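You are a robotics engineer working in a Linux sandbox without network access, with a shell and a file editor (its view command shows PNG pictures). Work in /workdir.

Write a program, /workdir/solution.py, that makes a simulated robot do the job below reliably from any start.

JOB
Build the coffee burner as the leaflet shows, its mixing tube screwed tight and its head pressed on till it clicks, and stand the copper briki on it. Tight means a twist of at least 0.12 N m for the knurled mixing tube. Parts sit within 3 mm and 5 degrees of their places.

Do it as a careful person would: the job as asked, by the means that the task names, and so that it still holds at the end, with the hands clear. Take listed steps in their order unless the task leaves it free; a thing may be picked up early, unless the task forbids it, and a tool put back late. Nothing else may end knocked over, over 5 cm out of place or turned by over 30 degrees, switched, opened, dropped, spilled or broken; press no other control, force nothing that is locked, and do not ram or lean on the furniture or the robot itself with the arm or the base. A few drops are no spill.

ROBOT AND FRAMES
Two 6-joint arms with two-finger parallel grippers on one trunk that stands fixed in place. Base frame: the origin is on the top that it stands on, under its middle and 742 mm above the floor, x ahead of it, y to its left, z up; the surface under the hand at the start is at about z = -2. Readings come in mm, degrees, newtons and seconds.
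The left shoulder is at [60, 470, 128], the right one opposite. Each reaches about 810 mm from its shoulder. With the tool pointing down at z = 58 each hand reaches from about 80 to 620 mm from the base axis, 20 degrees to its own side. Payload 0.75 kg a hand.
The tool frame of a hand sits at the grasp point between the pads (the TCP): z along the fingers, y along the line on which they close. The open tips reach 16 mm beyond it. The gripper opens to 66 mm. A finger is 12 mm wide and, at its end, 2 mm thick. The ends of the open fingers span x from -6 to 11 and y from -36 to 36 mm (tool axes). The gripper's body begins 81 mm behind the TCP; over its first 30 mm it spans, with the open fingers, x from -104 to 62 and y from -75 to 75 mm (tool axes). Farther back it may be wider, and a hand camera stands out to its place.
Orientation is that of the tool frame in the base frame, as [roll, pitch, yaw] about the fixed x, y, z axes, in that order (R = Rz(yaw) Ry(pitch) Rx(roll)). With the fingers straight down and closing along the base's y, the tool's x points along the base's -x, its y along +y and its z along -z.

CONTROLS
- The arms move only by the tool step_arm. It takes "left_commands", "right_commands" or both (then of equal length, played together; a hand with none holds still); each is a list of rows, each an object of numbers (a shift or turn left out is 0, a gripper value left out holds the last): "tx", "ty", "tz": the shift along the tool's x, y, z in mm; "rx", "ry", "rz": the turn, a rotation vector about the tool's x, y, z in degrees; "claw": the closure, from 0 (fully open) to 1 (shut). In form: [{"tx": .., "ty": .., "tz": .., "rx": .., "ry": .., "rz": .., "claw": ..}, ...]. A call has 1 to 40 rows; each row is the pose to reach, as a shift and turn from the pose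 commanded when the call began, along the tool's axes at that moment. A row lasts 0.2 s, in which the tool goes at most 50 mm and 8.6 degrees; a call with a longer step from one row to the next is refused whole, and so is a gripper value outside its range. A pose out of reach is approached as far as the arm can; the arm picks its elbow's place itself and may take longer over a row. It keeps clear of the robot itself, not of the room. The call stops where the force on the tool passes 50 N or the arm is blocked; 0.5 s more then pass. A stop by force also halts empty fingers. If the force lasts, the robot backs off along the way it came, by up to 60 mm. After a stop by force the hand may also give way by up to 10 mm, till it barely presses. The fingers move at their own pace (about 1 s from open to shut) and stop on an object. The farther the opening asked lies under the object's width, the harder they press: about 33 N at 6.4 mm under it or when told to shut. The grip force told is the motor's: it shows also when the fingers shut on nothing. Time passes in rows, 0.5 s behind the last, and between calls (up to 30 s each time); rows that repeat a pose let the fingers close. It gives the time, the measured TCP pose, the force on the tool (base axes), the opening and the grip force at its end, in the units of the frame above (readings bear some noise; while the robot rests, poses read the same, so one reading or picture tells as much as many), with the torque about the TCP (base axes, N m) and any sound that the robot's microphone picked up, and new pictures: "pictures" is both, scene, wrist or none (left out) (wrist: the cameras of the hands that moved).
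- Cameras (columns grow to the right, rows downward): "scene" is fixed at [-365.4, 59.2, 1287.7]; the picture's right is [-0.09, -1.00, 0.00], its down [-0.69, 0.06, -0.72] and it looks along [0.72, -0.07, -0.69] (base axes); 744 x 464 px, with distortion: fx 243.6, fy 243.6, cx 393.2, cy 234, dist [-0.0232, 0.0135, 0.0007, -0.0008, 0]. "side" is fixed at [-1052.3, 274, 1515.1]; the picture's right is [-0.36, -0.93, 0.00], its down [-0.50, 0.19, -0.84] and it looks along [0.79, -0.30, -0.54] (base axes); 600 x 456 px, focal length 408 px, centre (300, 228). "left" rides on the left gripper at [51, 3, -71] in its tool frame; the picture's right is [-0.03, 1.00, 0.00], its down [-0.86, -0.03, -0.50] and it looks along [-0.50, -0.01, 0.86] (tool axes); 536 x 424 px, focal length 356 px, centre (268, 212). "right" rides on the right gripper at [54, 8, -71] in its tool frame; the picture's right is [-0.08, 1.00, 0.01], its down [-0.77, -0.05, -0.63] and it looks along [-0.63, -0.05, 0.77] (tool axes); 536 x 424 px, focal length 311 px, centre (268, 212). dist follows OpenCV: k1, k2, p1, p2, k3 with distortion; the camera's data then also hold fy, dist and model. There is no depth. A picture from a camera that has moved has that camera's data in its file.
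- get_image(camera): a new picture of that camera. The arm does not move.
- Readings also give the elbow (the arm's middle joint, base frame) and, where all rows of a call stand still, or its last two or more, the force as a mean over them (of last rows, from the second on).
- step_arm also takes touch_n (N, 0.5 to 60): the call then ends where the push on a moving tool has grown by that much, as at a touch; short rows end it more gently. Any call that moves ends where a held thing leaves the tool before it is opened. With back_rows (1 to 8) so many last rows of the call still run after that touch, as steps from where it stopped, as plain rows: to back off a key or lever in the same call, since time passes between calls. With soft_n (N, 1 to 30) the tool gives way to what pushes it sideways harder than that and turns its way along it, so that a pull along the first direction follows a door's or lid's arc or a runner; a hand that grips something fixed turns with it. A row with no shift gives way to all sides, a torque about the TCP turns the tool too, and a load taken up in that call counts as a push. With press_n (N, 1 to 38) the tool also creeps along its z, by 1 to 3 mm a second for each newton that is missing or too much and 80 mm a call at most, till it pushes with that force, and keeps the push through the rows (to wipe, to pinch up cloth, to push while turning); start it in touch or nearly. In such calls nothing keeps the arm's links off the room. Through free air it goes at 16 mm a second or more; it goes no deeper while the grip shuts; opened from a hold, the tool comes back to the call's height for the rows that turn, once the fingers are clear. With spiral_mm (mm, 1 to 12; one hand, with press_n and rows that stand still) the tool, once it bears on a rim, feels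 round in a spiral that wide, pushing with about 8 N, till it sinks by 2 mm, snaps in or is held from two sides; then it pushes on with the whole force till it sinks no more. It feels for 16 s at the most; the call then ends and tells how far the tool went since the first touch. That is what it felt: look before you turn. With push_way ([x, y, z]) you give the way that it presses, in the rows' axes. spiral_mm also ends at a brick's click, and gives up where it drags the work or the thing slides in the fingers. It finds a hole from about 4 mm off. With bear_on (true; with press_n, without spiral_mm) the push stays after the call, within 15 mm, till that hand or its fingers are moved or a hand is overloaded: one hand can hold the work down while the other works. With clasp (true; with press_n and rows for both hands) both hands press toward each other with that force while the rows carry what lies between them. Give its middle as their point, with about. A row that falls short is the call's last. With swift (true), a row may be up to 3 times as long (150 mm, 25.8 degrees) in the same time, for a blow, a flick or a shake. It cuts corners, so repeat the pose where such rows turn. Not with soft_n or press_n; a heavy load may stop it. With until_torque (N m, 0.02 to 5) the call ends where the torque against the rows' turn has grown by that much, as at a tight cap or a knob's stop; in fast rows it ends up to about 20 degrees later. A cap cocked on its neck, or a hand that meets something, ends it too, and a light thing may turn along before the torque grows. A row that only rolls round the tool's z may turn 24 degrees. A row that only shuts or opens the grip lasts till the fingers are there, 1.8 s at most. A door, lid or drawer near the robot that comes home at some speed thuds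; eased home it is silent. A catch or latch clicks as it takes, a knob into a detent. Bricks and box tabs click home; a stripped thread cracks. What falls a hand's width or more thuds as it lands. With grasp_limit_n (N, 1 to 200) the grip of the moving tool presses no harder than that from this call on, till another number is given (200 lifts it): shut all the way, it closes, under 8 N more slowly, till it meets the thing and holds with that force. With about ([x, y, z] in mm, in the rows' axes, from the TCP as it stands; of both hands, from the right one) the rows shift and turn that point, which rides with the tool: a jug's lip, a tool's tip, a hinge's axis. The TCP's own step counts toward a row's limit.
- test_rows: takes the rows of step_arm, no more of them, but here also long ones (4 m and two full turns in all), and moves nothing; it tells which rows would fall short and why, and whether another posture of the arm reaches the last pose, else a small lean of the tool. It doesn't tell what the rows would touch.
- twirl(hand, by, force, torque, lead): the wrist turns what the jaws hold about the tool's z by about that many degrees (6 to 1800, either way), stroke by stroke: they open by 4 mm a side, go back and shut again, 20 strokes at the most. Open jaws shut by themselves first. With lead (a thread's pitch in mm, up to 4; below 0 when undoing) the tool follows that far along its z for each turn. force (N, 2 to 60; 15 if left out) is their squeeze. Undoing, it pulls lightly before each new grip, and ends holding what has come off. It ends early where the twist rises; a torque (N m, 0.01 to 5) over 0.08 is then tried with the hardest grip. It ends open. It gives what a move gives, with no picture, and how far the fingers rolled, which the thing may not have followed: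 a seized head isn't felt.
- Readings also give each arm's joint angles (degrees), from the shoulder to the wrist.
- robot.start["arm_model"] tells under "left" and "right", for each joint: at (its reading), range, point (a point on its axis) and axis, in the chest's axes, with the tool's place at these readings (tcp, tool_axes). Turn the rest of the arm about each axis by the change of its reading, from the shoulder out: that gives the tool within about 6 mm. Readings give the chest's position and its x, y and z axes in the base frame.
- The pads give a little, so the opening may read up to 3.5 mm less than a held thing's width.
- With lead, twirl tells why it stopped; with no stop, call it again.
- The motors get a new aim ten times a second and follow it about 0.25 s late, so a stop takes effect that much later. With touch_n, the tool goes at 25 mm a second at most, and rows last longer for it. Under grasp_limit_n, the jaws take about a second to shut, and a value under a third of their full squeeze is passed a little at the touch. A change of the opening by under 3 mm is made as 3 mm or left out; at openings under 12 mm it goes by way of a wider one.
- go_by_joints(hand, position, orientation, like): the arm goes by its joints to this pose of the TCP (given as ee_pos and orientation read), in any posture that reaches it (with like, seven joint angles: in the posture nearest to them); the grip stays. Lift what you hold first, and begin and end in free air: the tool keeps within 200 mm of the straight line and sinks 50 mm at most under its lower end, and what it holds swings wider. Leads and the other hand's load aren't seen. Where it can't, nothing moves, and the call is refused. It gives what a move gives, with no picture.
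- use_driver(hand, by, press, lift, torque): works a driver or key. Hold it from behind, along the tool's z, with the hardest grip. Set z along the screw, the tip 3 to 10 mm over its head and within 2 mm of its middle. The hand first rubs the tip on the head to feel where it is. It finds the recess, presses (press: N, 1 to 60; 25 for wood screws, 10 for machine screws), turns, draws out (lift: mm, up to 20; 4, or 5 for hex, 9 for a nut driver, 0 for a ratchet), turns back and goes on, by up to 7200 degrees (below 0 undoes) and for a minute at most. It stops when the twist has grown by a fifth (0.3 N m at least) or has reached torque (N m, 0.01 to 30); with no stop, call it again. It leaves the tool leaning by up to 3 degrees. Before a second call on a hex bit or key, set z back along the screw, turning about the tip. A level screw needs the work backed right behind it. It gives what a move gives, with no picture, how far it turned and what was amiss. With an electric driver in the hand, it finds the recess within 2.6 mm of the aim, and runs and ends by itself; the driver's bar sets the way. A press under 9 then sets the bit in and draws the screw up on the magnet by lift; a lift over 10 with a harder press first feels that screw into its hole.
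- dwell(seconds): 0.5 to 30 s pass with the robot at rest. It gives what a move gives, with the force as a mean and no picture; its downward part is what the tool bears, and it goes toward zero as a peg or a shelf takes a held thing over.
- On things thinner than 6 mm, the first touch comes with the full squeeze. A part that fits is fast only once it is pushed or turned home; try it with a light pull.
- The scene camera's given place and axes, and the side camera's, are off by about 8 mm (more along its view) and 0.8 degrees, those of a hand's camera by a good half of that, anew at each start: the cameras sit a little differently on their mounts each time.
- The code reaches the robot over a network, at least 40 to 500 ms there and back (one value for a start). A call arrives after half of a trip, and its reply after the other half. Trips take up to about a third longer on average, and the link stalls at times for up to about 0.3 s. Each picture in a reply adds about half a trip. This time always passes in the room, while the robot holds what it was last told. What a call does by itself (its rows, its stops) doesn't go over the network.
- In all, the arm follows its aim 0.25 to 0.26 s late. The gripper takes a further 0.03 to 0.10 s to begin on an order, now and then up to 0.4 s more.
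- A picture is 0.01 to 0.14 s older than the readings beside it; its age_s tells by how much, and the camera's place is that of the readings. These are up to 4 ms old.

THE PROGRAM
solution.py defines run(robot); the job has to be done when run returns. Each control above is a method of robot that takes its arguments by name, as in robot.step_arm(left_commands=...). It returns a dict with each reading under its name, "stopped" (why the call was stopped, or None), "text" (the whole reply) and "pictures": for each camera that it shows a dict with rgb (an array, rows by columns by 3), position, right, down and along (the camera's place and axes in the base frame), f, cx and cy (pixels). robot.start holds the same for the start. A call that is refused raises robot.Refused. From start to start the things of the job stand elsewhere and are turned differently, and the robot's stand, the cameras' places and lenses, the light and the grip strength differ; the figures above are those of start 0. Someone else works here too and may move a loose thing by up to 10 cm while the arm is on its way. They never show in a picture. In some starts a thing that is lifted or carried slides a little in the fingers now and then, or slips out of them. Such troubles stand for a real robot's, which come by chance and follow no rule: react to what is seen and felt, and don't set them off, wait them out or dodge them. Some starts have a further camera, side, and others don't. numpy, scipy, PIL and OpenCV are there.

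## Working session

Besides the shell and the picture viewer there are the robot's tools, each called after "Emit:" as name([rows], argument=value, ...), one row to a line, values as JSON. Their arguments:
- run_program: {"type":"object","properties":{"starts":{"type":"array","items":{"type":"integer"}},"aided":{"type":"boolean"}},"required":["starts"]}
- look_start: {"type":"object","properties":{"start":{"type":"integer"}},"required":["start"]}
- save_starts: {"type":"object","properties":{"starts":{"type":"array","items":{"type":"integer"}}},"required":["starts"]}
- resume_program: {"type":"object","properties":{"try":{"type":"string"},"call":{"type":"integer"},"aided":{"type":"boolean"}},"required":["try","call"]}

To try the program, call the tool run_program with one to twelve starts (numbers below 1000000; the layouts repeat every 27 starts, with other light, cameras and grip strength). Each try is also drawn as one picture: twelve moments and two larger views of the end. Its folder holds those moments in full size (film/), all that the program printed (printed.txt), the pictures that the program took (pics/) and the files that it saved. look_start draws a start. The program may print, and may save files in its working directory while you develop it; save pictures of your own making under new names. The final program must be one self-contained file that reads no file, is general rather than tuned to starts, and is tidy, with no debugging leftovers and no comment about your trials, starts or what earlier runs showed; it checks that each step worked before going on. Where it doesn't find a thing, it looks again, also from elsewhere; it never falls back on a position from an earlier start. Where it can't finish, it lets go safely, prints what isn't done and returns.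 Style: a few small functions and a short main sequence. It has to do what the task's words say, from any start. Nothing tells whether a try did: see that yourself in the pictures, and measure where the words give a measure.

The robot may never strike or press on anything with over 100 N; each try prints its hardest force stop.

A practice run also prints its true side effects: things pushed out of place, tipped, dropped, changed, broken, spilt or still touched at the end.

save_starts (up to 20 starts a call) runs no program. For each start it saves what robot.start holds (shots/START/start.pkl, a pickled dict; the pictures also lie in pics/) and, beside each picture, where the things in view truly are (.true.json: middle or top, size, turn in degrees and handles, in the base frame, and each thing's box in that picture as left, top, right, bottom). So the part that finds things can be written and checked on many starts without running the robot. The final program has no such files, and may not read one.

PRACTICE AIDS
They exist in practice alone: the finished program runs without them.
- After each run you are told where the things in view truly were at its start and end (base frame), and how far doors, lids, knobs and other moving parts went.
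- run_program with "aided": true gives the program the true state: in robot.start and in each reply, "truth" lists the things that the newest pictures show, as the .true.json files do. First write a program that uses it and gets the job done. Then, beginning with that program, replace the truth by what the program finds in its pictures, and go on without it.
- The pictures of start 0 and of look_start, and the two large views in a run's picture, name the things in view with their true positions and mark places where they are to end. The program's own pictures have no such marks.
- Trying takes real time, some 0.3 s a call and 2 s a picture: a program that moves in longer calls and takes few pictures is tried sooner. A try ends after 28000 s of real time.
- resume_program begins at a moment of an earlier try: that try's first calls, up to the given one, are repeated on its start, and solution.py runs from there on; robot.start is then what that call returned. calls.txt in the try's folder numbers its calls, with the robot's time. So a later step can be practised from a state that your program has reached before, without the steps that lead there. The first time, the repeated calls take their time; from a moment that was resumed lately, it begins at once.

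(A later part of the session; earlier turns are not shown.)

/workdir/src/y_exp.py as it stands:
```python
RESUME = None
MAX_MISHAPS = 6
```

View /workdir/tmp/a.png

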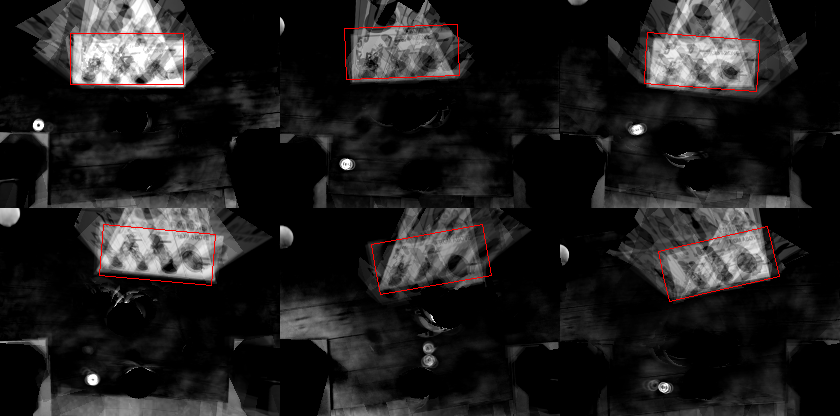

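```bash
cd /workdir && wc -l src/*.py && cat build.sh
```

```text
  127 src/a_geo.py
  116 src/b_shapes.py
  117 src/c_vis.py
  137 src/d_arm.py
  202 src/e_bench.py
  167 src/f_find.py
  123 src/g_plan.py
  210 src/h_skill.py
   31 src/i_main.py
  130 src/x_dev.py
    2 src/y_exp.py
 1362 total
#!/bin/bash
# build.sh dev | final
cd /workdir/src
if [ "$1" = final ]; then cat [a-w]_*.py | grep -v '# DEBUG' > ../solution.py
else cat [a-w]_*.py | sed 's/^def run(robot)/def job(robot)/' | cat - x_dev.py y_exp.py > ../solution.py; fi
cd ..; python -c "import solution"
```

```bash
cd /workdir && cat src/a_geo.py src/b_shapes.py src/c_vis.py
```

```text
"""Builds the coffee burner (tube, head, cap, four pot rests) and stands the briki on it.

Lengths are in mm and angles in radians. A pose is a 4 x 4 matrix in the base frame.
"""
from collections import namedtuple
from itertools import chain, product

import cv2
import numpy as np
from numpy.linalg import inv, norm
from scipy.optimize import least_squares
from scipy.spatial import ConvexHull
from scipy.spatial.transform import Rotation


class Trouble(Exception):
    """A step did not work out."""


# ---------------------------------------------------------------- geometry

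UP = np.array([0.0, 0.0, 1.0])


def frame(shift=(0, 0, 0), turn=None):
    T = np.eye(4)
    T[:3, 3] = shift
    if turn is not None:
        T[:3, :3] = Rotation.from_rotvec(np.array(turn, float)).as_matrix()
    return T


def unframe(T):
    return np.r_[T[:3, 3], Rotation.from_matrix(T[:3, :3]).as_rotvec()]


def rot(axis, angle):
    i, j = {'x': (1, 2), 'y': (2, 0), 'z': (0, 1)}[axis]
    T = np.eye(4)
    T[i, i] = T[j, j] = np.cos(angle)
    T[j, i] = np.sin(angle)
    T[i, j] = -T[j, i]
    return T


def up(height):
    return frame(height * UP)


def turns(n):
    return [rot('z', 2 * np.pi * k / n) for k in range(n)]


def apply(T, points):
    return np.asarray(points, float) @ T[:3, :3].T + T[:3, 3]


def apart(A, B):
    return norm(A[:3, 3] - B[:3, 3])


def spread(pose, sigmas, axes=None):
    """Covariance of a pose that may shift along and turn about `axes` (by default those of the base)."""
    T = inv(pose) @ (frame(pose[:3, 3]) if axes is None else axes)
    R = T[:3, :3]
    A = np.block([[R, np.cross(T[:3, 3], R.T).T], [np.zeros((3, 3)), R]]) * sigmas
    return A @ A.T


# ---------------------------------------------------------------- kinematics

SIDE = {'left': -1.0, 'right': 1.0}
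UPPER, FORE, TOOL, CRANK = 305.9, 300.0, 199.8, np.radians(11.22)
LOWEST, HIGHEST = np.radians([[-170, -90, 25, -165, 12, -168], [170, 67, 170, 165, 122, 168]])


def shoulder(hand):
    return np.array([60.0, -470.0 * SIDE[hand], 128.0])


def upper_arm(hand, q):
    return frame(shoulder(hand)) @ rot('z', q[0]) @ rot('y', q[1] + CRANK)


def forward(hand, q):
    forearm = upper_arm(hand, q) @ up(UPPER) @ rot('y', q[2] - CRANK) @ up(FORE)
    return forearm @ rot('z', q[3]) @ rot('y', q[4]) @ rot('z', q[5]) @ up(TOOL)


def inverse(hand, T):
    w = T[:3, 3] - TOOL * T[:3, 2] - shoulder(hand)
    bend = np.arccos(min(1, (w @ w - UPPER ** 2 - FORE ** 2) / (2 * UPPER * FORE)))
    lean = np.arctan2(np.hypot(w[0], w[1]), w[2]) - np.arctan2(FORE * np.sin(bend), UPPER + FORE * np.cos(bend))
    waist = np.arctan2(w[1], w[0])
    M = (rot('z', waist) @ rot('y', lean + bend)).T @ T
    return np.array([waist, lean - CRANK, bend + CRANK, np.arctan2(M[1, 2], M[0, 2]),
                     np.arctan2(np.hypot(M[0, 2], M[1, 2]), M[2, 2]), np.arctan2(M[2, 1], -M[2, 0])])


def jacobian(hand, q, point):
    """How a point that rides with the tool shifts and turns per radian of each joint."""
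    back = inv(forward(hand, q)) @ frame(point)
    return np.array([unframe(frame(-point) @ forward(hand, q + e) @ back) for e in 1e-5 * np.eye(6)]).T / 1e-5


def read_pose(reply, hand):
    turn = Rotation.from_euler('xyz', reply[hand + '_orientation'], degrees=True)
    return frame(reply[hand + '_ee_pos'], turn.as_rotvec())


def read_joints(reply, hand):
    """The joint readings, which come rounded, sharpened with the pose reading."""
    s = SIDE[hand]
    q = np.radians(np.delete(reply[hand + '_joint angles'], 2) * [s, 1, 1, s, 1, s])
    T, F = read_pose(reply, hand), forward(hand, q)
    noise = np.repeat([0.2, 1e-3], 3)
    miss = np.r_[T[:3, 3] - F[:3, 3], unframe(T @ inv(F))[3:]] / noise
    J = jacobian(hand, q, T[:3, 3]) / noise[:, None]
    return q + np.linalg.solve(J.T @ J + np.eye(6) / 5e-4 ** 2, J.T @ miss)


def overhead(hand, swing, reach, height):
    """Joints for a hand that points down, swung toward the middle by so many degrees."""
    T = frame(shoulder(hand) * (1, 1, 0)) @ rot('z', np.radians(swing) * SIDE[hand]) @ frame((reach, 0, height))
    return inverse(hand, T @ rot('y', np.pi + 0.15))


# ---------------------------------------------------------------- shapes

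def lathe(*rings, sides=36):
    a = np.arange(sides) * 2 * np.pi / sides
    return np.vstack([np.c_[r * np.cos(a), r * np.sin(a), np.full(sides, z)] for r, z in rings])


def box(xs, ys, zs):
    return np.array(list(product(xs, ys, zs)), float)


class Shape:
    """A union of convex pieces, with points along the edges that a camera can see.

    `rims` are the edges of hollows. `shade` tells whether the faces look darker (-1) or lighter (1) than
    what is behind them, or either (0); the first `bright` pieces have light tops.
    """

    def __init__(self, pieces, rims=(), bright=0, shade=-1, step=2.0, size=1.0):
        self.pieces = [size * p for p in pieces]
        self.corners = np.vstack(self.pieces)
        self.low, self.high = self.corners.min(0), self.corners.max(0)
        hulls = [ConvexHull(p) for p in self.pieces]
        self.planes = [np.unique(h.equations.round(5), axis=0) for h in hulls]
        lines = [(size * a, size * b, UP, UP, -1, 1, -1) for rim in rims for a, b in zip(rim, np.roll(rim, -1, 0))]
        for k, h in enumerate(hulls):
            for i, j in zip(np.repeat(np.arange(h.nsimplex), 3), h.neighbors.ravel()):
                n1, n2 = h.equations[i, :3], h.equations[j, :3]
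                a, b = h.points[np.intersect1d(h.simplices[i], h.simplices[j])]
                if n1 @ n2 < 0.9999 and np.cross(n1, n2) @ (b - a) > 0:
                    lines.append((a, b, n1, n2, *(1 if k < bright and n[2] > 0.9 else shade for n in (n1, n2)), k))
        rows = []
        for a, b, *faces in lines:
            n = max(1, round(norm(b - a) / step))
            rows += [np.hstack([a + (b - a) * (i + 0.5) / n, (b - a) / norm(b - a), *faces]) for i in range(n)]
        rows = np.array(rows)
        piece = rows[:, 14:]
        seam = (self.gaps(rows[:, :3]) < 0.02) & (piece != np.arange(len(pieces))) & (piece >= 0)
        crease = self.gaps(rows[:, :3] + 0.1 * (rows[:, 6:9] + rows[:, 9:12])) < 0
        rows = rows[~seam.any(1) | crease.any(1)]
        self.points, self.along, self.n1, self.n2, self.shades, self.piece = np.split(rows, [3, 6, 9, 12, 14], axis=1)

    def gaps(self, points):
        """About how far each point lies outside each piece."""
        return np.array([(points @ p[:, :3].T + p[:, 3]).max(1) for p in self.planes]).T

    def hides(self, eye, points, grow=-0.05):
        hidden = np.zeros(len(points), bool)
        for p in self.planes:
            slope = (points - eye) @ p[:, :3].T + 1e-9
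            t = (grow - p[:, :3] @ eye - p[:, 3]) / slope
            hidden |= np.where(slope < 0, t, 0).max(1) < np.minimum(np.where(slope > 0, t, 1).min(1), 1)
        return hidden

    def edges(self, eye):
        """The edge points seen from `eye`, their directions and the sign of the step in brightness there."""
        view = eye - self.points
        a, b = (view * self.n1).sum(1) > 0, (view * self.n2).sum(1) > 0
        step = np.sign(a * self.shades[:, 0] - b * self.shades[:, 1])
        i = np.flatnonzero((a != b) | (step != 0))
        i = i[~self.hides(eye, self.points[i]) | (self.piece[i, 0] < 0)]
        return self.points[i], self.along[i], step[i]


SLOTS = box([0], (-54, -18, 18, 54), [5])  # where the pot rests stand in their rack


def make_shapes(size):
    """The kit at a given scale. Each part has its origin under its foot."""
    socket = box((39.6, 60.4), (-5.45, 5.45), (91.4, 112))
    slot = np.array([(42, -3, 112), (58, -3, 112), (58, 3, 112), (42, 3, 112)])
    knob = apply(rot('z', -np.pi / 4) @ up(81.5) @ rot('y', np.pi / 2), lathe((5, 44), (5, 74), sides=12))
    body = [lathe((62.7, 88.6), (62.7, 93.4), sides=72), *[apply(t, socket) for t in turns(4)], knob,
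            lathe((60, 0), (60, 4)), lathe((45, 3), (45, 88.6)), lathe((4.75, 91.4), (4.75, 101.3), sides=16)]
    arm = np.vstack([box([-7], (-2, 2), (58.3, 68.6)), box([-36], (-2, 2), (63.4, 68.6))])
    rest, block = [box((-7, 7), (-2, 2), (0, 68.6)), arm], box((-26, 26), (-70, 70), (0, 21))
    handle = apply(frame((24.2, 0, 49.8)) @ rot('y', 1.174), lathe((3.5, 0), (3.5, 90), sides=12))
    kit = {
        'body': dict(pieces=body, rims=[lathe((60.9, 93.4), sides=72)] + [apply(t, slot) for t in turns(4)],
                     bright=5, step=3),
        'tube': dict(pieces=[lathe((11, 0), (11, 31.1)), lathe((7, 31.1), (7, 40))], rims=[lathe((5.4, 40))], shade=0),
        'head': dict(pieces=[lathe((21.2, 0), (21.2, 15), sides=48)], rims=[lathe((16.5, 15)), lathe((7.2, 9.1))],
                     bright=1, shade=0),
        'cap': dict(pieces=[lathe((21.8, 8), (21.8, 12.7), sides=64), lathe((15, 0), (15.5, 8))]),
        'rest': dict(pieces=rest, step=1.5),
        'briki': dict(pieces=[lathe((22.5, 48.8), (27, 62.5)), lathe((27.4, 0), (28.6, 1.8), (22.5, 48.8)), handle],
                      rims=[lathe((24.2, 62.5))], bright=1, shade=0, step=2.5),
        'rack': dict(pieces=[block], step=3),
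        'full rack': dict(pieces=[block] + [piece + place for place in SLOTS for piece in rest], step=3)}
    return {kind: Shape(**drawing, size=size) for kind, drawing in kit.items()}


def fingers(opening, length=54):
    tip, root = box((-1.6, 8.2), (0.05, 1.6), [15.5]), box((-21.2, 18.9), (5.46, 25.6), [-38.3])
    finger = np.vstack([tip, tip + (root - tip) * length / 54]) + (0, opening / 2, 0)
    return [finger, finger * (1, -1, 1)]


def hand_balls(opening):
    """Balls (x, y, z, radius) that fill the gripper, in the tool frame."""
    t = np.linspace(0, 1, 10)[:, None] ** 1.5
    balls = [(1 - t) * [x0, s * (opening / 2 + 1.5), 14, 2] + t * [x1, s * (opening / 2 + 19), -55, 13]
             for x0, x1 in ((0, -20), (7, 18)) for s in (1, -1)]
    return np.vstack(balls + [(0, y, -95, 23) for y in (-56, -28, 0, 28, 56)]
                     + [(48, 0, -85, 20), (-82, 0, -127, 35), (-45, 0, -135, 25), (0, 0, -140, 38), (0, 0, -170, 38)])


OPEN = 66.0
OPEN_FINGERS = Shape(fingers(OPEN), step=1)
MAST = Shape([lathe((56, -10), (52, 45)), box((-35, 35), (-35, 35), (45, 60)), lathe((35, 60), (35, 98)),
              np.vstack([lathe((21, 98)), lathe((21, 650)) - (150, 0, 0)])], step=50)
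PEDESTAL = Shape([lathe((100, -140), (100, -100), (72, -60), (72, 30)), box((-200, 105), (-105, 105), (-150, -125))],
                 step=50)
LEAFLET = Shape([np.vstack([box((0, 205), (-225, 225), [0]), box([102], (-225, 225), [282])])], shade=0, step=8)


# ---------------------------------------------------------------- fitting shapes to pictures

NUDGES = [frame(e[:3], e[3:]) for e in 1e-4 * np.eye(6)]


def sample(image, pixels, mode=cv2.INTER_LINEAR):
    pixels = np.asarray(pixels, np.float32)
    values = cv2.remap(image, pixels.reshape(len(pixels), -1, 2), None, mode)
    return values.reshape(pixels.shape[:-1] + image.shape[2:])


class Picture:
    """A picture from a hand's camera, and where its fingers leave it `free`."""

    def __init__(self, arm, data):
        self.arm, self.joints, self.opening = arm, arm.joints, arm.opening
        self.rgb = np.ascontiguousarray(data['rgb'])
        self.f = data['f']
        self.centre = np.array([data['cx'], data['cy']]) - 0.5
        self.tone = cv2.GaussianBlur(np.sqrt(self.rgb.astype(np.float32) + 60) * 26, (0, 0), 0.7)
        self.free = np.ones(self.rgb.shape[:2], np.uint8)
        gx, gy = cv2.Sobel(self.tone, -1, 1, 0), cv2.Sobel(self.tone, -1, 0, 1)
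        way = np.arctan2(2 * (gx * gy).sum(2), (gx * gx - gy * gy).sum(2)) / 2
        plain = cv2.Canny(gx.astype(np.int16), gy.astype(np.int16), 28, 50, L2gradient=True) == 0
        masks = [plain | (np.abs(np.sin(way - k * np.pi / 12)) > 0.3) for k in range(12)]
        self.to_edge = np.array([cv2.distanceTransform(m.astype(np.uint8), cv2.DIST_L2, 3) for m in masks], np.float16)

    @property
    def pose(self):
        return forward(self.arm.hand, self.joints + self.arm.offset) @ self.arm.eye

    def project(self, points):
        return points[..., :2] / np.maximum(points[..., 2:], 1.0) * self.f + self.centre

    def without(self, pieces):
        """What is left free by these convex pieces (camera frame)."""
        free = self.free.copy()
        for piece in pieces:
            cv2.fillConvexPoly(free, cv2.convexHull(self.project(piece).clip(-3e4, 3e4).astype(np.int32)), 0)
        return cv2.erode(free, np.ones((9, 9)), borderValue=0)

    def mask_fingers(self):
        self.free = self.without([apply(inv(self.arm.eye), finger) for finger in fingers(self.opening, 80)])


def outline(shape, pic, T, others=()):
    """Visible edge pixels of a shape at pose T (camera frame): normals, motion with the shape, brightness step."""
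    points, along, step = shape.edges(inv(T)[:3, 3])
    seen = apply(T, points)
    pixels = pic.project(seen)
    tangent = pic.project(apply(T, points + 0.1 * along)) - pixels
    length = norm(tangent, axis=1)
    keep = (seen[:, 2] > 30) & (length * seen[:, 2] > 0.025 * pic.f) & (sample(pic.free, pixels, cv2.INTER_NEAREST) > 0)
    for other, pose in others:
        keep &= ~other.hides(inv(pose)[:3, 3], apply(inv(pose), seen), 1.0)
    normal = (tangent[:, ::-1] * [1, -1])[keep] / length[keep, None]
    flow = np.stack([(pic.project(apply(T @ nudge, points)) - pixels)[keep] / 1e-4 for nudge in NUDGES], -1)
    return pixels[keep], normal, flow, step[keep]


def edges_across(pic, pixels, normal, step, reach):
    """Offsets, credit (0 to 1) and contrast of the picture's edges along the normals of an outline."""
    s = np.arange(-reach - 1, reach + 1.1, 0.5)
    line = pixels[:, None] + s[:, None] * normal[:, None]
    tone = sum(sample(pic.tone, line + k * (normal[:, ::-1] * [1, -1])[:, None]) for k in (-1, 0, 1)) / 3
    rise = (tone[:, 3:] - tone[:, :-3]) / 1.5
    contrast = norm(rise * (rise * step[:, None, None] >= 0), axis=2)
    a, b, c = contrast[:, :-2], contrast[:, 1:-1], contrast[:, 2:]
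    peak = (b > a) & (b >= c)
    offset = s[2:-3] + 0.25 + 0.25 * (c - a) / np.maximum(2 * b - a - c, 1e-6) * peak
    return offset, peak * b ** 3 / (b ** 3 + 9.0 ** 3), b


def snap(shape, pic, T, guess, cov, others):
    """Pulls an outline onto the nearest edges. Gives the pose, its information and the share of it that matched."""
    for blur in (2.5, 1.5, 1.0, 0.7):
        pixels, normal, flow, step = outline(shape, pic, T, others)
        if len(pixels) < 12:
            return T, np.zeros((6, 6)), 0.0
        J = np.einsum('ni,nij->nj', normal, flow)
        offset, credit, contrast = edges_across(pic, pixels, normal, step, np.ceil(3 * blur))
        pull, change = inv(cov) @ unframe(inv(guess) @ T), np.zeros(6)
        for _ in range(4):
            near = credit * np.exp(-0.5 * ((offset - (J @ change)[:, None]) / blur) ** 2)
            aim = (near * contrast * offset).sum(1) / ((near * contrast).sum(1) + 1e-9)
            weighted = J.T * near.max(1) / (2 * blur) ** 2
            change = np.linalg.solve(weighted @ J + inv(cov), weighted @ aim - pull)
        T = T @ frame(change[:3], change[3:])
    return T, weighted @ J, near.max(1).mean()


def fit(shape, pic, guess, cov, others=()):
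    """Searches round a guessed pose (camera frame) for the best match of a shape. Gives what `snap` gives."""
    pixels, normal, flow, _ = outline(shape, pic, guess, others)
    if len(pixels) < 12:
        return guess, np.zeros((6, 6)), 0.0
    rng, root = np.random.default_rng(0), np.linalg.cholesky(cov)
    some = rng.permutation(len(pixels))[:120]
    way = np.round(np.arctan2(normal[some, 1], normal[some, 0]) * 12 / np.pi).astype(int) % 12
    flow = (flow[some] @ root).reshape(-1, 6)
    _, gain, axes = np.linalg.svd(flow / np.sqrt(len(some)), full_matrices=False)
    trials = 1.3 * rng.normal(size=(3000, 6))
    for blur in (5.0, 3.0, 1.5):
        moved = np.round(pixels[some] + (trials @ flow.T).reshape(len(trials), -1, 2)).astype(int)
        moved = moved.clip(0, np.array(pic.free.shape[::-1]) - 1)
        miss = pic.to_edge[way, moved[..., 1], moved[..., 0]].astype(np.float32) / blur
        best = trials[np.argsort(0.002 * (trials ** 2).sum(1) - (1 / (1 + miss ** 2)).mean(1))[:60]]
        jitter = (rng.normal(size=(1500, 6)) * 0.6 * blur / np.maximum(gain, blur)) @ axes
        trials = np.vstack([best, best.repeat(25, 0) + jitter])
    starts = [np.zeros(6)]
    for trial in best:
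        if len(starts) < 5 and all(norm(gain * (axes @ (trial - s))) > 3 for s in starts):
            starts.append(trial)
    fits = [snap(shape, pic, guess @ frame(*np.split(root @ s, 2)), guess, cov, others) for s in starts]
    return max(fits, key=lambda f: f[2])
```

```bash
cd /workdir && cat src/d_arm.py src/e_bench.py
```

```text
# ---------------------------------------------------------------- moving an arm

FRICTION = np.radians([0.27, 0.55, 0.45, 0.12, 0.12, 0.3])  # how far a moving joint trails its aim
STICTION = np.radians([0.3, 0.6, 0.5, 0.25, 0.25, 0.4])  # how far a resting joint may stay off its aim
STIFFNESS = np.array([230, 230, 220, 100, 100, 45]) * 1e3  # N mm per radian
SCATTER = np.radians([0.1, 0.15, 0.15, 0.14, 0.14, 0.15])  # how exactly a joint comes to rest


class Arm:
    """One arm. `joints` and `aim` are in the robot's own reckoning; `q` and `pose` are corrected by `offset`."""

    def __init__(self, robot, hand):
        self.robot, self.hand = robot, hand
        self.offset, self.bias = np.zeros(6), np.zeros(6)
        self.held = self.hold = None
        self.gap = OPEN  # the opening from which the fingers last shut
        self.clicked = False
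        self.read(robot.start)
        self.aim, self.aim_known = self.joints, False
        camera = robot.start['pictures'][hand]
        axes = Rotation.from_matrix(np.array([camera['right'], camera['down'], camera['along']]).T)
        self.eye = inv(self.pose) @ frame(camera['position'], axes.as_rotvec())

    @property
    def q(self):
        return self.joints + self.offset

    @property
    def pose(self):
        return forward(self.hand, self.q)

    def read(self, reply):
        self.joints, self.opening = read_joints(reply, self.hand), reply[self.hand + '_gripper_width']
        self.clicked |= any(sound in reply.get('heard', '') for sound in ('snap', 'click'))
        if self.held:
            self.held.pose = self.pose @ self.hold
        return reply

    def sag(self, q):
        upper, fore = np.sin(q[1] + CRANK), np.sin(q[1] + q[2])
        return self.bias + np.radians([0, 0.6 * upper + 0.5 * fore, 0.6 * fore, 0, 0, 0])

    def rows(self, aims, claw=None, **options):
        """One step_arm call through the given joint aims."""
        start, rows = inv(forward(self.hand, self.aim)), []
        for aim in aims:
            step = unframe(start @ forward(self.hand, aim)) * np.repeat([1, 180 / np.pi], 3)
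            rows.append(dict(zip(('tx', 'ty', 'tz', 'rx', 'ry', 'rz'), step.tolist())))
            if claw is not None:
                rows[-1]['claw'] = float(np.clip(claw, 0, 1))
        reply = self.read(self.robot.step_arm(**{self.hand + '_commands': rows}, **options))
        self.aim = aims[-1]
        if reply['stopped'] or 'short by' in reply['text']:
            self.lose_aim()
            raise Trouble(f"the {self.hand} arm stopped short ({reply['stopped'] or 'out of reach'})")
        return reply

    def lose_aim(self):
        self.aim, self.aim_known = self.joints - self.sag(self.q), False

    def regain_aim(self):
        """Rows count from the commanded pose. In free air, this sets that pose anew."""
        aim = self.joints - self.sag(self.q) - (0, 0.02, 0, 0, 0, 0)
        T = forward(self.hand, aim)
        angles = Rotation.from_matrix(T[:3, :3]).as_euler('xyz', degrees=True)
        self.read(self.robot.go_by_joints(hand=self.hand, position=T[:3, 3].tolist(), orientation=angles.tolist()))
        self.aim, self.aim_known, self.bias = aim, True, np.zeros(6)

    def move(self, *path, **options):
        """Goes through the joint positions of `path`, allowing for sag and friction."""
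        aims = [q - self.offset - self.sag(q) + FRICTION * (1000 * (q - before)).clip(-1, 1)
                for before, q in zip((self.q, *path), path)]
        steps = []
        for a, b in zip([self.aim] + aims, aims):
            poses = [forward(self.hand, q) for q in np.linspace(a, b, 9)]
            hops = np.array([unframe(inv(p) @ n) for p, n in zip(poses, poses[1:])]) * 8
            count = int(max(norm(hops[:, :3], axis=1).max() / 30, norm(hops[:, 3:], axis=1).max() / 0.13)) + 1
            steps += list(np.linspace(a, b, count + 1)[1:])
        while len(steps) > 20:
            self.rows(steps[:20])
            steps = steps[20:]
        reply = self.rows(steps + steps[-1:], **options)
        lag = self.joints - self.aim - self.sag(self.q)
        self.bias = (self.bias + lag - lag.clip(-STICTION, STICTION)).clip(-0.021, 0.021)
        return reply

    def slide(self, goal, **options):
        """Goes straight to a tool pose."""
        step = unframe(inv(self.pose) @ goal)
        shares = np.linspace(0, 1, 2 + int(norm(step[:3]) / 6))[1:]
        return self.move(*[inverse(self.hand, self.pose @ frame(s * step[:3], s * step[3:])) for s in shares], **options)

    def settle(self, goal, tip, across, height=1.5):
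        """Nudges as few joints as it can till the point `tip` (tool frame) is within these bounds of its goal."""
        want = inverse(self.hand, goal)
        J = jacobian(self.hand, want, apply(goal, tip)) / np.array([[across, across, height, 0.025, 0.025, 0.02]]).T
        for _ in range(16):
            miss = J @ (want - self.q)
            if np.abs(miss).max() < 1:
                return True
            steps = [np.linalg.pinv(J * use) @ miss * use for use in product((0, 1), repeat=6) if any(use)]
            self.move(self.q + min(steps, key=lambda s: norm(miss - J @ s) ** 2 + norm(J * SCATTER * (s != 0)) ** 2 / 3))
        return False

    def sink(self, depth):
        """Lowers the hand by the shoulder alone, so that the other joints stay where they have settled."""
        lever = norm((self.pose[:3, 3] - shoulder(self.hand))[:2])
        aim = self.joints - self.sag(self.q) + (0, depth / lever + FRICTION[1], 0, 0, 0, 0)
        return self.rows([*np.linspace(self.aim, aim, 4)[1:], aim])

    def wiggle(self, tip, middle, radius):
        """Circles the point `tip` round `middle` by the wrist."""
        turn = np.linalg.pinv(jacobian(self.hand, self.q, tip)[:2] * (0, 0, 0, 1, 1, 0))
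        aim = np.r_[self.aim[:3], (self.joints - self.sag(self.q))[3:]] + turn @ (middle - tip)[:2]
        return self.rows([aim + radius * turn @ (np.cos(a), np.sin(a)) for a in 1.4 * np.arange(9)] + [aim] * 2)

    def press(self, force):
        """Bears down on what the hand touches with so many newtons; 0 takes all load off."""
        self.bias = np.zeros(6)
        aim = self.joints - self.sag(self.q) - force * jacobian(self.hand, self.q, self.pose[:3, 3])[2] / STIFFNESS
        return self.rows([*np.linspace(self.aim, aim, 4)[1:], aim])

    def roll(self, angle):
        """Turns the last joint alone. Gives the torque on it."""
        aim = self.aim + (0, 0, 0, 0, 0, angle)
        return self.rows([*np.linspace(self.aim, aim, 2 + int(abs(angle) / 0.14))[1:], aim])[self.hand + '_ft_torque'][2]

    def set_opening(self, opening, **options):
        return self.rows([self.aim] * 3, claw=1 - opening / OPEN, **options)

    def picture(self, reply=None):
        reply = reply or self.robot.get_image(camera=self.hand)
        pic = Picture(self, reply['pictures'][self.hand])
        pic.mask_fingers()
        return pic


# ---------------------------------------------------------------- the bench and what is on it

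class Thing:
    def __init__(self, kind, shape, pose=None):
        self.kind, self.shape, self.pose = kind, shape, pose
        self.seat = None  # its pose in the body's frame, once it is on the burner
        self.lost = False
        self.misses = []  # the hands and grasp poses that have failed on it


def strain(q):
    """How awkward a posture is; infinite beyond the joints' ranges."""
    room = np.minimum(q - LOWEST, HIGHEST - q)
    if room.min() < 0:
        return np.inf
    return (np.exp(-5 * room) + 8 * np.exp(-room * (40, 40, 15, 40, 40, 30))).sum() + 0.2 * abs(q[3]) + 0.05 * abs(q[5])


def unlike(a, b):
    return norm((a - b) * (1, 2, 2, 1, 1, 0.6))


class Bench:
    """The two arms, and where the things are as far as is known."""

    def __init__(self, robot):
        self.arms = [Arm(robot, hand) for hand in SIDE]
        self.size, self.table, self.shapes = 1.0, -5.0, make_shapes(1.0)
        kinds = ['body', 'tube', 'head', 'cap', 'briki', 'rack'] + ['rest'] * 4
        self.kit = [Thing(kind, self.shapes[kind]) for kind in kinds]
        self.body, self.tube, self.head, self.cap, self.briki, self.rack, *self.rests = self.kit
        self.mast, self.leaflet = Thing('mast', MAST, np.eye(4)), Thing('leaflet', LEAFLET)
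        self.rng = np.random.default_rng(0)

    def others(self, *things):
        return [t for t in self.kit + [self.mast, self.leaflet] if t.pose is not None and t not in things]

    def set_pose(self, thing, pose):
        thing.pose = pose
        for arm in self.arms:
            if arm.held is thing:
                arm.hold = inv(arm.pose) @ pose
        for part in self.kit:
            if part.seat is not None:
                part.pose = self.body.pose @ part.seat

    def scene(self, arm, camera, but):
        """The shapes of all things but one, with their poses in the frame of the arm's camera."""
        return [(t.shape, inv(arm.eye) @ arm.hold if t is arm.held else inv(camera) @ t.pose) for t in self.others(but)]

    def match(self, pic, thing, guess, cov):
        """Fits a thing to a picture. Gives its pose, the information on that pose and a score."""
        T, info, score = fit(thing.shape, pic, inv(pic.pose) @ guess, cov, self.scene(pic.arm, pic.pose, thing))
        return pic.pose @ T, info, score

    def clearance(self, arm, q, opening=None, ignore=()):
        """The gap that the arm at joints q, with what it holds, leaves to everything else."""
        T, upper = forward(arm.hand, q), upper_arm(arm.hand, q)
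        balls = hand_balls(arm.opening if opening is None else opening)
        if arm.held and arm.held not in ignore:
            corners = apply(arm.hold, arm.held.shape.corners)
            balls = np.vstack([balls, np.c_[corners, np.zeros(len(corners))][::1 + len(corners) // 40]])
        hand = np.c_[apply(T, balls[:, :3]), balls[:, 3]]
        forearm = np.linspace(np.r_[apply(T, -TOOL * UP), 40], np.r_[apply(upper, UPPER * UP), 35], 8)
        along = apply(inv(upper), hand[:, :3])
        gap = min(40, (norm(along - along.clip(0, UPPER * UP), axis=1) - hand[:, 3]).min() - 55,
                  (PEDESTAL.gaps(hand[:, :3] - shoulder(arm.hand))[:, 0] - hand[:, 3]).min())
        balls = np.vstack([hand, forearm])
        gap = min(gap, (balls[:, 2] - balls[:, 3])[balls[:, 3] > 10].min() - self.table)
        mast_as_reckoned = Thing('mast', MAST, T @ inv(forward(arm.hand, q - arm.offset - arm.sag(q))))
        for thing in self.others(arm.held, *ignore) + [mast_as_reckoned]:
            points = apply(inv(thing.pose), balls[:, :3])
            near = np.maximum(thing.shape.low - points, points - thing.shape.high).max(1) - balls[:, 3] < gap
            if near.any():
                gap = min(gap, (thing.shape.gaps(points[near]).min(1) - balls[near, 3]).min())
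        return gap

    def route(self, arm, goal):
        """Joint positions that lead to the goal through free air, grown from both ends; or None."""
        ends = [(forward(arm.hand, q), self.clearance(arm, q) - 2) for q in (arm.q, goal)]

        def free(a, b, margin):
            for q in self.rng.permutation(np.linspace(a, b, 3 + int(norm((b - a) * (35, 35, 30, 15, 15, 10))))):
                T = forward(arm.hand, q)
                if T[2, 3] < min(110, *[end[2, 3] - 3 + 0.2 * apart(T, end) for end, _ in ends]) \
                        or self.clearance(arm, q) < min(margin, *[gap + 0.2 * apart(T, end) for end, gap in ends]):
                    return False
            return True

        if free(arm.q, goal, 25):
            return [goal]
        trees = [[arm.q]], [[goal]]
        for n, margin in enumerate(np.linspace(25, 8, 240)):
            tree, other = trees[n % 2], trees[1 - n % 2]
            branch = tree[self.rng.integers(len(tree))]
            T = forward(arm.hand, branch[-1])
            shift = self.rng.normal((0, 0, 55), 25) + (shoulder(arm.hand) - T[:3, 3]) * self.rng.uniform(0, 0.15)
            q = inverse(arm.hand, frame(shift) @ T).clip(LOWEST, HIGHEST)
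            if free(branch[-1], q, margin):
                tree.append(branch + [q])
                for rest in other[:1] + other[1:][-3:]:
                    if free(q, rest[-1], margin):
                        path = tree[-1] + rest[::-1]
                        return path[-2::-1] if n % 2 else path[1:]
        return None

    def travel(self, arm, goal):
        """Takes an arm to these joints, after the other one has made room."""
        for other in self.arms:
            if other is not arm and abs(other.q[0]) > 0.2:
                self.drive(other, overhead(other.hand, 0, 170, 320))
        self.drive(arm, goal)

    def drive(self, arm, goal):
        if not arm.aim_known:
            arm.regain_aim()
        path = self.route(arm, goal)
        if path is None:
            raise Trouble(f'the {arm.hand} arm has no free way')
        arm.move(*path)

    def viewpoints(self, arm, point, distances, stray=0.0):
        """Random free postures that show a point in the part of the picture which the fingers leave free."""
        found = []
        for _ in range(2000):
            T = frame(point, self.rng.normal(0, (0.35, 0.35, 0))) @ rot('z', self.rng.uniform(0, 2 * np.pi))
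            centre = arm.eye[:3, 3] + self.rng.uniform(*distances) * self.rng.normal((-0.34, 0, 0.94), (0, stray, 0))
            q = inverse(arm.hand, T @ rot('y', np.pi + 0.2) @ frame(-centre))
            if len(found) < 50 and strain(q) < 1.2 and self.clearance(arm, q) > 32:
                found.append(q)
        return found


# ---------------------------------------------------------------- calibration

def calibrate_eye(arm, pics):
    """Finds the camera's place on the hand from the outline of the open fingers."""
    fits = []
    for pic in pics:
        pic.free[:] = 1
        fits.append(fit(OPEN_FINGERS, pic, inv(arm.eye), np.diag([5, 4, 5, 0.006, 0.006, 0.006]) ** 2))
    best = sorted(fits, key=lambda f: -f[2])[:3]
    arm.eye = inv(frame(*np.split(np.median([unframe(arm.eye @ f[0]) for f in best], 0), 2))) @ arm.eye
    for pic in pics:
        pic.mask_fingers()


def body_views(bench, arm):
    """Pictures of the body from postures that differ as much as can be, each with the body's pose in it."""
    postures = bench.viewpoints(arm, apply(bench.body.pose, 85 * UP), (165, 250))
    views, taken, guess = [], [arm.q], bench.body.pose
    while postures and len(views) < 4 and len(taken) < 7:
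        postures.sort(key=lambda q: min(unlike(q, t) for t in taken))
        taken.append(postures.pop())
        bench.travel(arm, taken[-1])
        pic = arm.picture()
        pose, _, _ = bench.match(pic, bench.body, guess, spread(guess, (22, 22, 12, 0.06, 0.06, 0.08), guess @ up(95)))
        pose, info, score = bench.match(pic, bench.body, pose, spread(pose, (4, 4, 6, 0.04, 0.04, 0.08), pose @ up(95)))
        if score > 0.52:
            views.append((pic, inv(pic.pose) @ pose, info))
    return views


def solve_offsets(bench, views):
    """The joint offsets, camera twists, kit size and body pose that explain the views, and each view's misfit."""
    start = bench.body.pose
    sigmas = np.r_[([0.02, 0.015, 0.02, 0.06, 0.04, 0.04] + [0.003] * 3) * 2, 50, 50, 4, 0.2, 0.05]
    floor = spread(np.eye(4), (0.25, 0.25, 0.25, 0.0015, 0.0015, 0.0015), up(95))
    weights = [inv(np.linalg.cholesky(inv(info) + floor)) for _, _, info in views]

    def body(x):
        return frame(x[18:21]) @ start @ rot('z', x[21])

    def misfits(x):
        rows = []
        for (pic, T, _), weight in zip(views, weights):
            own = x[9 * bench.arms.index(pic.arm):]
            camera = forward(pic.arm.hand, pic.joints + own[:6]) @ frame(turn=own[6:9]) @ pic.arm.eye
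            rows.append(weight @ unframe(inv(camera @ frame(T[:3, 3] * x[22]) @ T) @ body(x)))
        return np.array(rows)

    x = least_squares(lambda x: np.r_[misfits(x).ravel(), x / sigmas], np.zeros(23), x_scale=sigmas, method='lm').x
    return x[:18].reshape(2, 9), 1 + x[22], body(x), norm(misfits(x), axis=1)


def calibrate(bench):
    """Brings both arms and the kit's size into one frame, with the burner's body as the target."""
    views = [view for arm in bench.arms[::-1] * 2 for view in body_views(bench, arm)]
    while all(sum(view[0].arm is arm for view in views) >= 6 for arm in bench.arms):
        offsets, size, pose, misfit = solve_offsets(bench, views)
        print('cal', np.degrees(offsets).round(1).tolist(), round(size, 3), pose[:3, 3].round(1), misfit.round(1))  # DEBUG
        if misfit.max() < 7:
            for arm, x in zip(bench.arms, offsets):
                arm.offset, arm.eye = x[:6], frame(turn=x[6:]) @ arm.eye
            bench.size, bench.table, bench.body.pose, bench.shapes = size, pose[2, 3], pose, make_shapes(size)
            for thing in bench.kit:
                thing.shape = bench.shapes[thing.kind]
            return
        views.pop(misfit.argmax())
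    raise Trouble('the views of the body do not agree')
```

```bash
cd /workdir && cat src/f_find.py
```

```text
# ---------------------------------------------------------------- finding things

Looks = namedtuple('Looks', 'tint levels ways good')
WHITE, DARK, BRASS, COPPER = (-1, 0, 2), (-1, 0, 0), (0.6, 0.6, -1), (1, -1, 0)
# For each kind: the weights of red, green and blue that set it off from the table, the heights at which to seek
# that tint, the ways in which it may rest on the table, and the share of its outline that has to match.
LOOKS = {'body': Looks(WHITE, [91], turns(16), 0.5),
         'leaflet': Looks(WHITE, [5], [rot('z', angle) for angle in np.linspace(-0.9, 0.9, 37)], 0),
         'briki': Looks(COPPER, [10, 35, 60], turns(16), 0.45),
         'cap': Looks(DARK, [10], turns(1), 0.55),
         'head': Looks(WHITE, [14], turns(1), 0.42),
         'full rack': Looks(DARK, [30, 48, 66], turns(36), 0.45),
         'tube': Looks(BRASS, [11], [turn @ rot('y', np.pi / 2) @ up(-20) for turn in turns(16)], 0.42),
         'rest': Looks(DARK, [2], [t @ rot('x', a) @ up(-40) for t in turns(24) for a in (np.pi / 2, -np.pi / 2)], 0.42)}
GRID = box(range(-140, 560, 4), range(-560, 560, 4), [0]).reshape(-1, 280, 3)
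LOOKOUTS = [(10, 160, 320), (45, 160, 320), (80, 160, 320), (112, 160, 320),
            (106, 270, 290), (82, 340, 280), (62, 340, 280), (40, 270, 300)]


def survey(bench, arm):
    """Pictures of the arm's half of the table from high above it, each time from somewhat other places."""
    pics = []
    arm.set_opening(OPEN)
    for lookout in LOOKOUTS:
        bench.travel(arm, overhead(arm.hand, *lookout) + bench.rng.uniform(-1, 1, 6) * (0.08, 0, 0, 0, 0, 0.3))
        pics.append(arm.picture())
    return pics


def table_tone(pics):
    """The colour that fills most of the space between the arms."""
    tones = []
    for pic in pics:
        pixels = pic.project(apply(inv(pic.pose), box(range(0, 350, 20), range(-340, 340, 20), [0])))
        tones.append(sample(pic.tone, pixels)[sample(pic.free, pixels, cv2.INTER_NEAREST) > 0])
    return np.median(np.vstack(tones), 0)


def tint_map(bench, pics, thing, height):
    """A level map of how much more of a thing's tint than the table's the pictures show there."""
    total, count = 0, 0.3
    for pic in pics:
        free = pic.without([apply(T, p) for shape, T in bench.scene(pic.arm, pic.pose, thing) for p in shape.pieces])
        tint = cv2.blur((pic.tone - pic.arm.table_tone) @ np.float32(LOOKS[thing.kind].tint), (3, 3)).clip(0)
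        points = apply(inv(pic.pose), GRID + (bench.table + height) * UP)
        weight = sample(free, pic.project(points), cv2.INTER_NEAREST) * (400 / norm(points, axis=2)) ** 2
        total, count = total + weight * sample(tint, pic.project(points)), count + weight
    return total / count


def likely_poses(bench, pics, thing):
    """For the three spots where the thing's sections stand out most, its poses there, the likeliest first."""
    shape, looks = thing.shape, LOOKS[thing.kind]
    ways = [up(-apply(way, shape.corners)[:, 2].min()) @ way for way in looks.ways]
    ring = 12 + 0.15 * (shape.high - shape.low)[:2].min()
    reach = int(norm(apply(ways[0], shape.corners)[:, :2], axis=1).max() + ring) // 4 * 4
    steps, scores = range(-reach, reach + 1, 4), np.zeros((len(ways), *GRID.shape[:2]))
    for height in bench.size * np.array(looks.levels):
        tint = tint_map(bench, pics, thing, height)
        for way, score in zip(ways, scores):
            points = apply(inv(way), box(steps, steps, [height]))
            gap = np.where(points[:, 0] < 80, shape.gaps(points).min(1), np.inf).reshape(len(steps), -1)
            inside, around = gap < 2, (gap > 4) & (gap < ring)
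            score += cv2.filter2D(tint, -1, inside / inside.sum() - around / around.sum())
    for _ in range(3):
        near = norm(GRID - GRID.reshape(-1, 3)[scores.max(0).argmax()], axis=2) < 20
        spots, best = GRID[near][scores[:, near].argmax(1)], scores[:, near].max(1)
        yield [frame(spots[k] + bench.table * UP) @ ways[k] for k in np.argsort(-best)[:16]]
        scores[:, cv2.dilate(near.astype(np.uint8), np.ones((7, 7))) > 0] = -np.inf


def sight(bench, pic, camera, thing, pose):
    """The share of a thing's outline that this picture would show with the camera at another pose."""
    T = inv(camera) @ pose
    seen = outline(thing.shape, pic, T, bench.scene(pic.arm, camera, thing))[0]
    return len(seen) / len(thing.shape.edges(inv(T)[:3, 3])[0])


def best_match(bench, pics, thing, poses, doubt):
    """Fits these poses at one spot to the pictures that show it best. Gives the best mean score and its pose."""
    shares = np.array([np.mean([sight(bench, pic, pic.pose, thing, pose) for pose in poses[::5]]) for pic in pics])
    order = np.argsort(-shares ** 2 / [apart(pic.pose, poses[0]) for pic in pics])
    pics = [pics[k] for k in order if shares[k] > 0.5 * shares.max()]
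    if shares.max() < 0.3:
        return 0, poses[0]

    def rate(pose, count):
        middle = frame(apply(pose, thing.shape.pieces[0].mean(0)))
        cov = spread(pose, (doubt, doubt, doubt / 3, doubt / 500, doubt / 500, 0.13), middle)
        fits = [bench.match(pic, thing, pose, cov) for pic in pics[:count]]
        return np.mean([score for _, _, score in fits]), max(fits, key=lambda f: f[2])[0]

    finalists = sorted((rate(pose, 2) for pose in poses), key=lambda r: -r[0])[:5]
    return max((rate(pose, 5) for _, pose in finalists), key=lambda r: r[0])


def search(bench, pics, thing, places=(), doubt=5):
    """Finds a thing at one of these places, or else anywhere on the table."""
    for poses in chain([[place] for place in places], likely_poses(bench, pics, thing)):
        score, pose = best_match(bench, pics, thing, poses, doubt)
        print('   search', thing.kind, round(score, 2), pose[:3, 3])  # DEBUG
        if score > LOOKS[thing.kind].good:
            thing.lost = False
            return bench.set_pose(thing, pose)
    raise Trouble(f'the {thing.kind} is not found')


def find_knob(bench, pics):
    """Turns the body's pose by quarter turns till its dark knob is on the side where the pictures show it."""
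    def brightness(pose):
        knob, tones = bench.size * apply(rot('z', -np.pi / 4), box((66, 69, 72), [0], [81.5])), []
        for pic in pics:
            T = inv(pic.pose) @ pose
            pixels = pic.project(apply(T, knob))
            tones += list(sample(pic.tone, pixels)[sample(pic.free, pixels, cv2.INTER_NEAREST) > 0, 0])
        return np.mean(tones)

    print('   knob', [round(brightness(bench.body.pose @ turn)) for turn in turns(4)])  # DEBUG
    bench.set_pose(bench.body, min((bench.body.pose @ turn for turn in turns(4)), key=brightness))


def view(bench, pic, thing):
    """The picture itself if enough of the thing should be in it, else a better one from a posture nearby."""
    arm, enough = pic.arm, 0.4 if thing is bench.body else 1

    def share(q):
        return min(1, sight(bench, pic, forward(arm.hand, q) @ arm.eye, thing, thing.pose) / enough)

    if share(arm.q) > 0.6:
        return pic
    postures = [arm.q] + bench.viewpoints(arm, apply(thing.pose, thing.shape.pieces[0].mean(0)), (150, 220), 0.25)
    bench.travel(arm, max(postures, key=lambda q: share(q) - 0.15 * unlike(q, arm.q)))
    return arm.picture()


def look(bench, pic, thing, sigmas, axes=None):
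    """Updates a thing's pose from a picture, which has to show it about where it is thought to be."""
    pose, _, score = bench.match(pic, thing, thing.pose, spread(thing.pose, sigmas, axes))
    print(f'   #{pic.n} look', thing.kind, round(score, 2), pose[:3, 3] - thing.pose[:3, 3], np.degrees(unframe(pose @ inv(thing.pose))[3:]))  # DEBUG
    if score < LOOKS[thing.kind].good:
        thing.lost = True
        raise Trouble(f'the {thing.kind} is not seen where it should be')
    bench.set_pose(thing, pose)


def look_in_hand(bench, pic):
    """Sees how the held thing has settled between the fingers."""
    thing = pic.arm.held
    cov = spread(thing.pose, (2, 0.3, 2, 0.025, 0.09, 0.04), pic.arm.pose @ up(8))
    pose, _, score = bench.match(pic, thing, thing.pose, cov)
    print(f'   #{pic.n} in hand', thing.kind, round(score, 2), pose[:3, 3] - thing.pose[:3, 3], np.degrees(unframe(pose @ inv(thing.pose))[3:]))  # DEBUG
    if score > 0.25:
        bench.set_pose(thing, pose)


def look_at_body(bench, pic, turn=0.04):
    look(bench, pic, bench.body, (4, 4, 1, 0.003, 0.003, turn), bench.body.pose @ up(100))


def find_lost(bench):
    pass


def get_bearings(bench):
    pass
```

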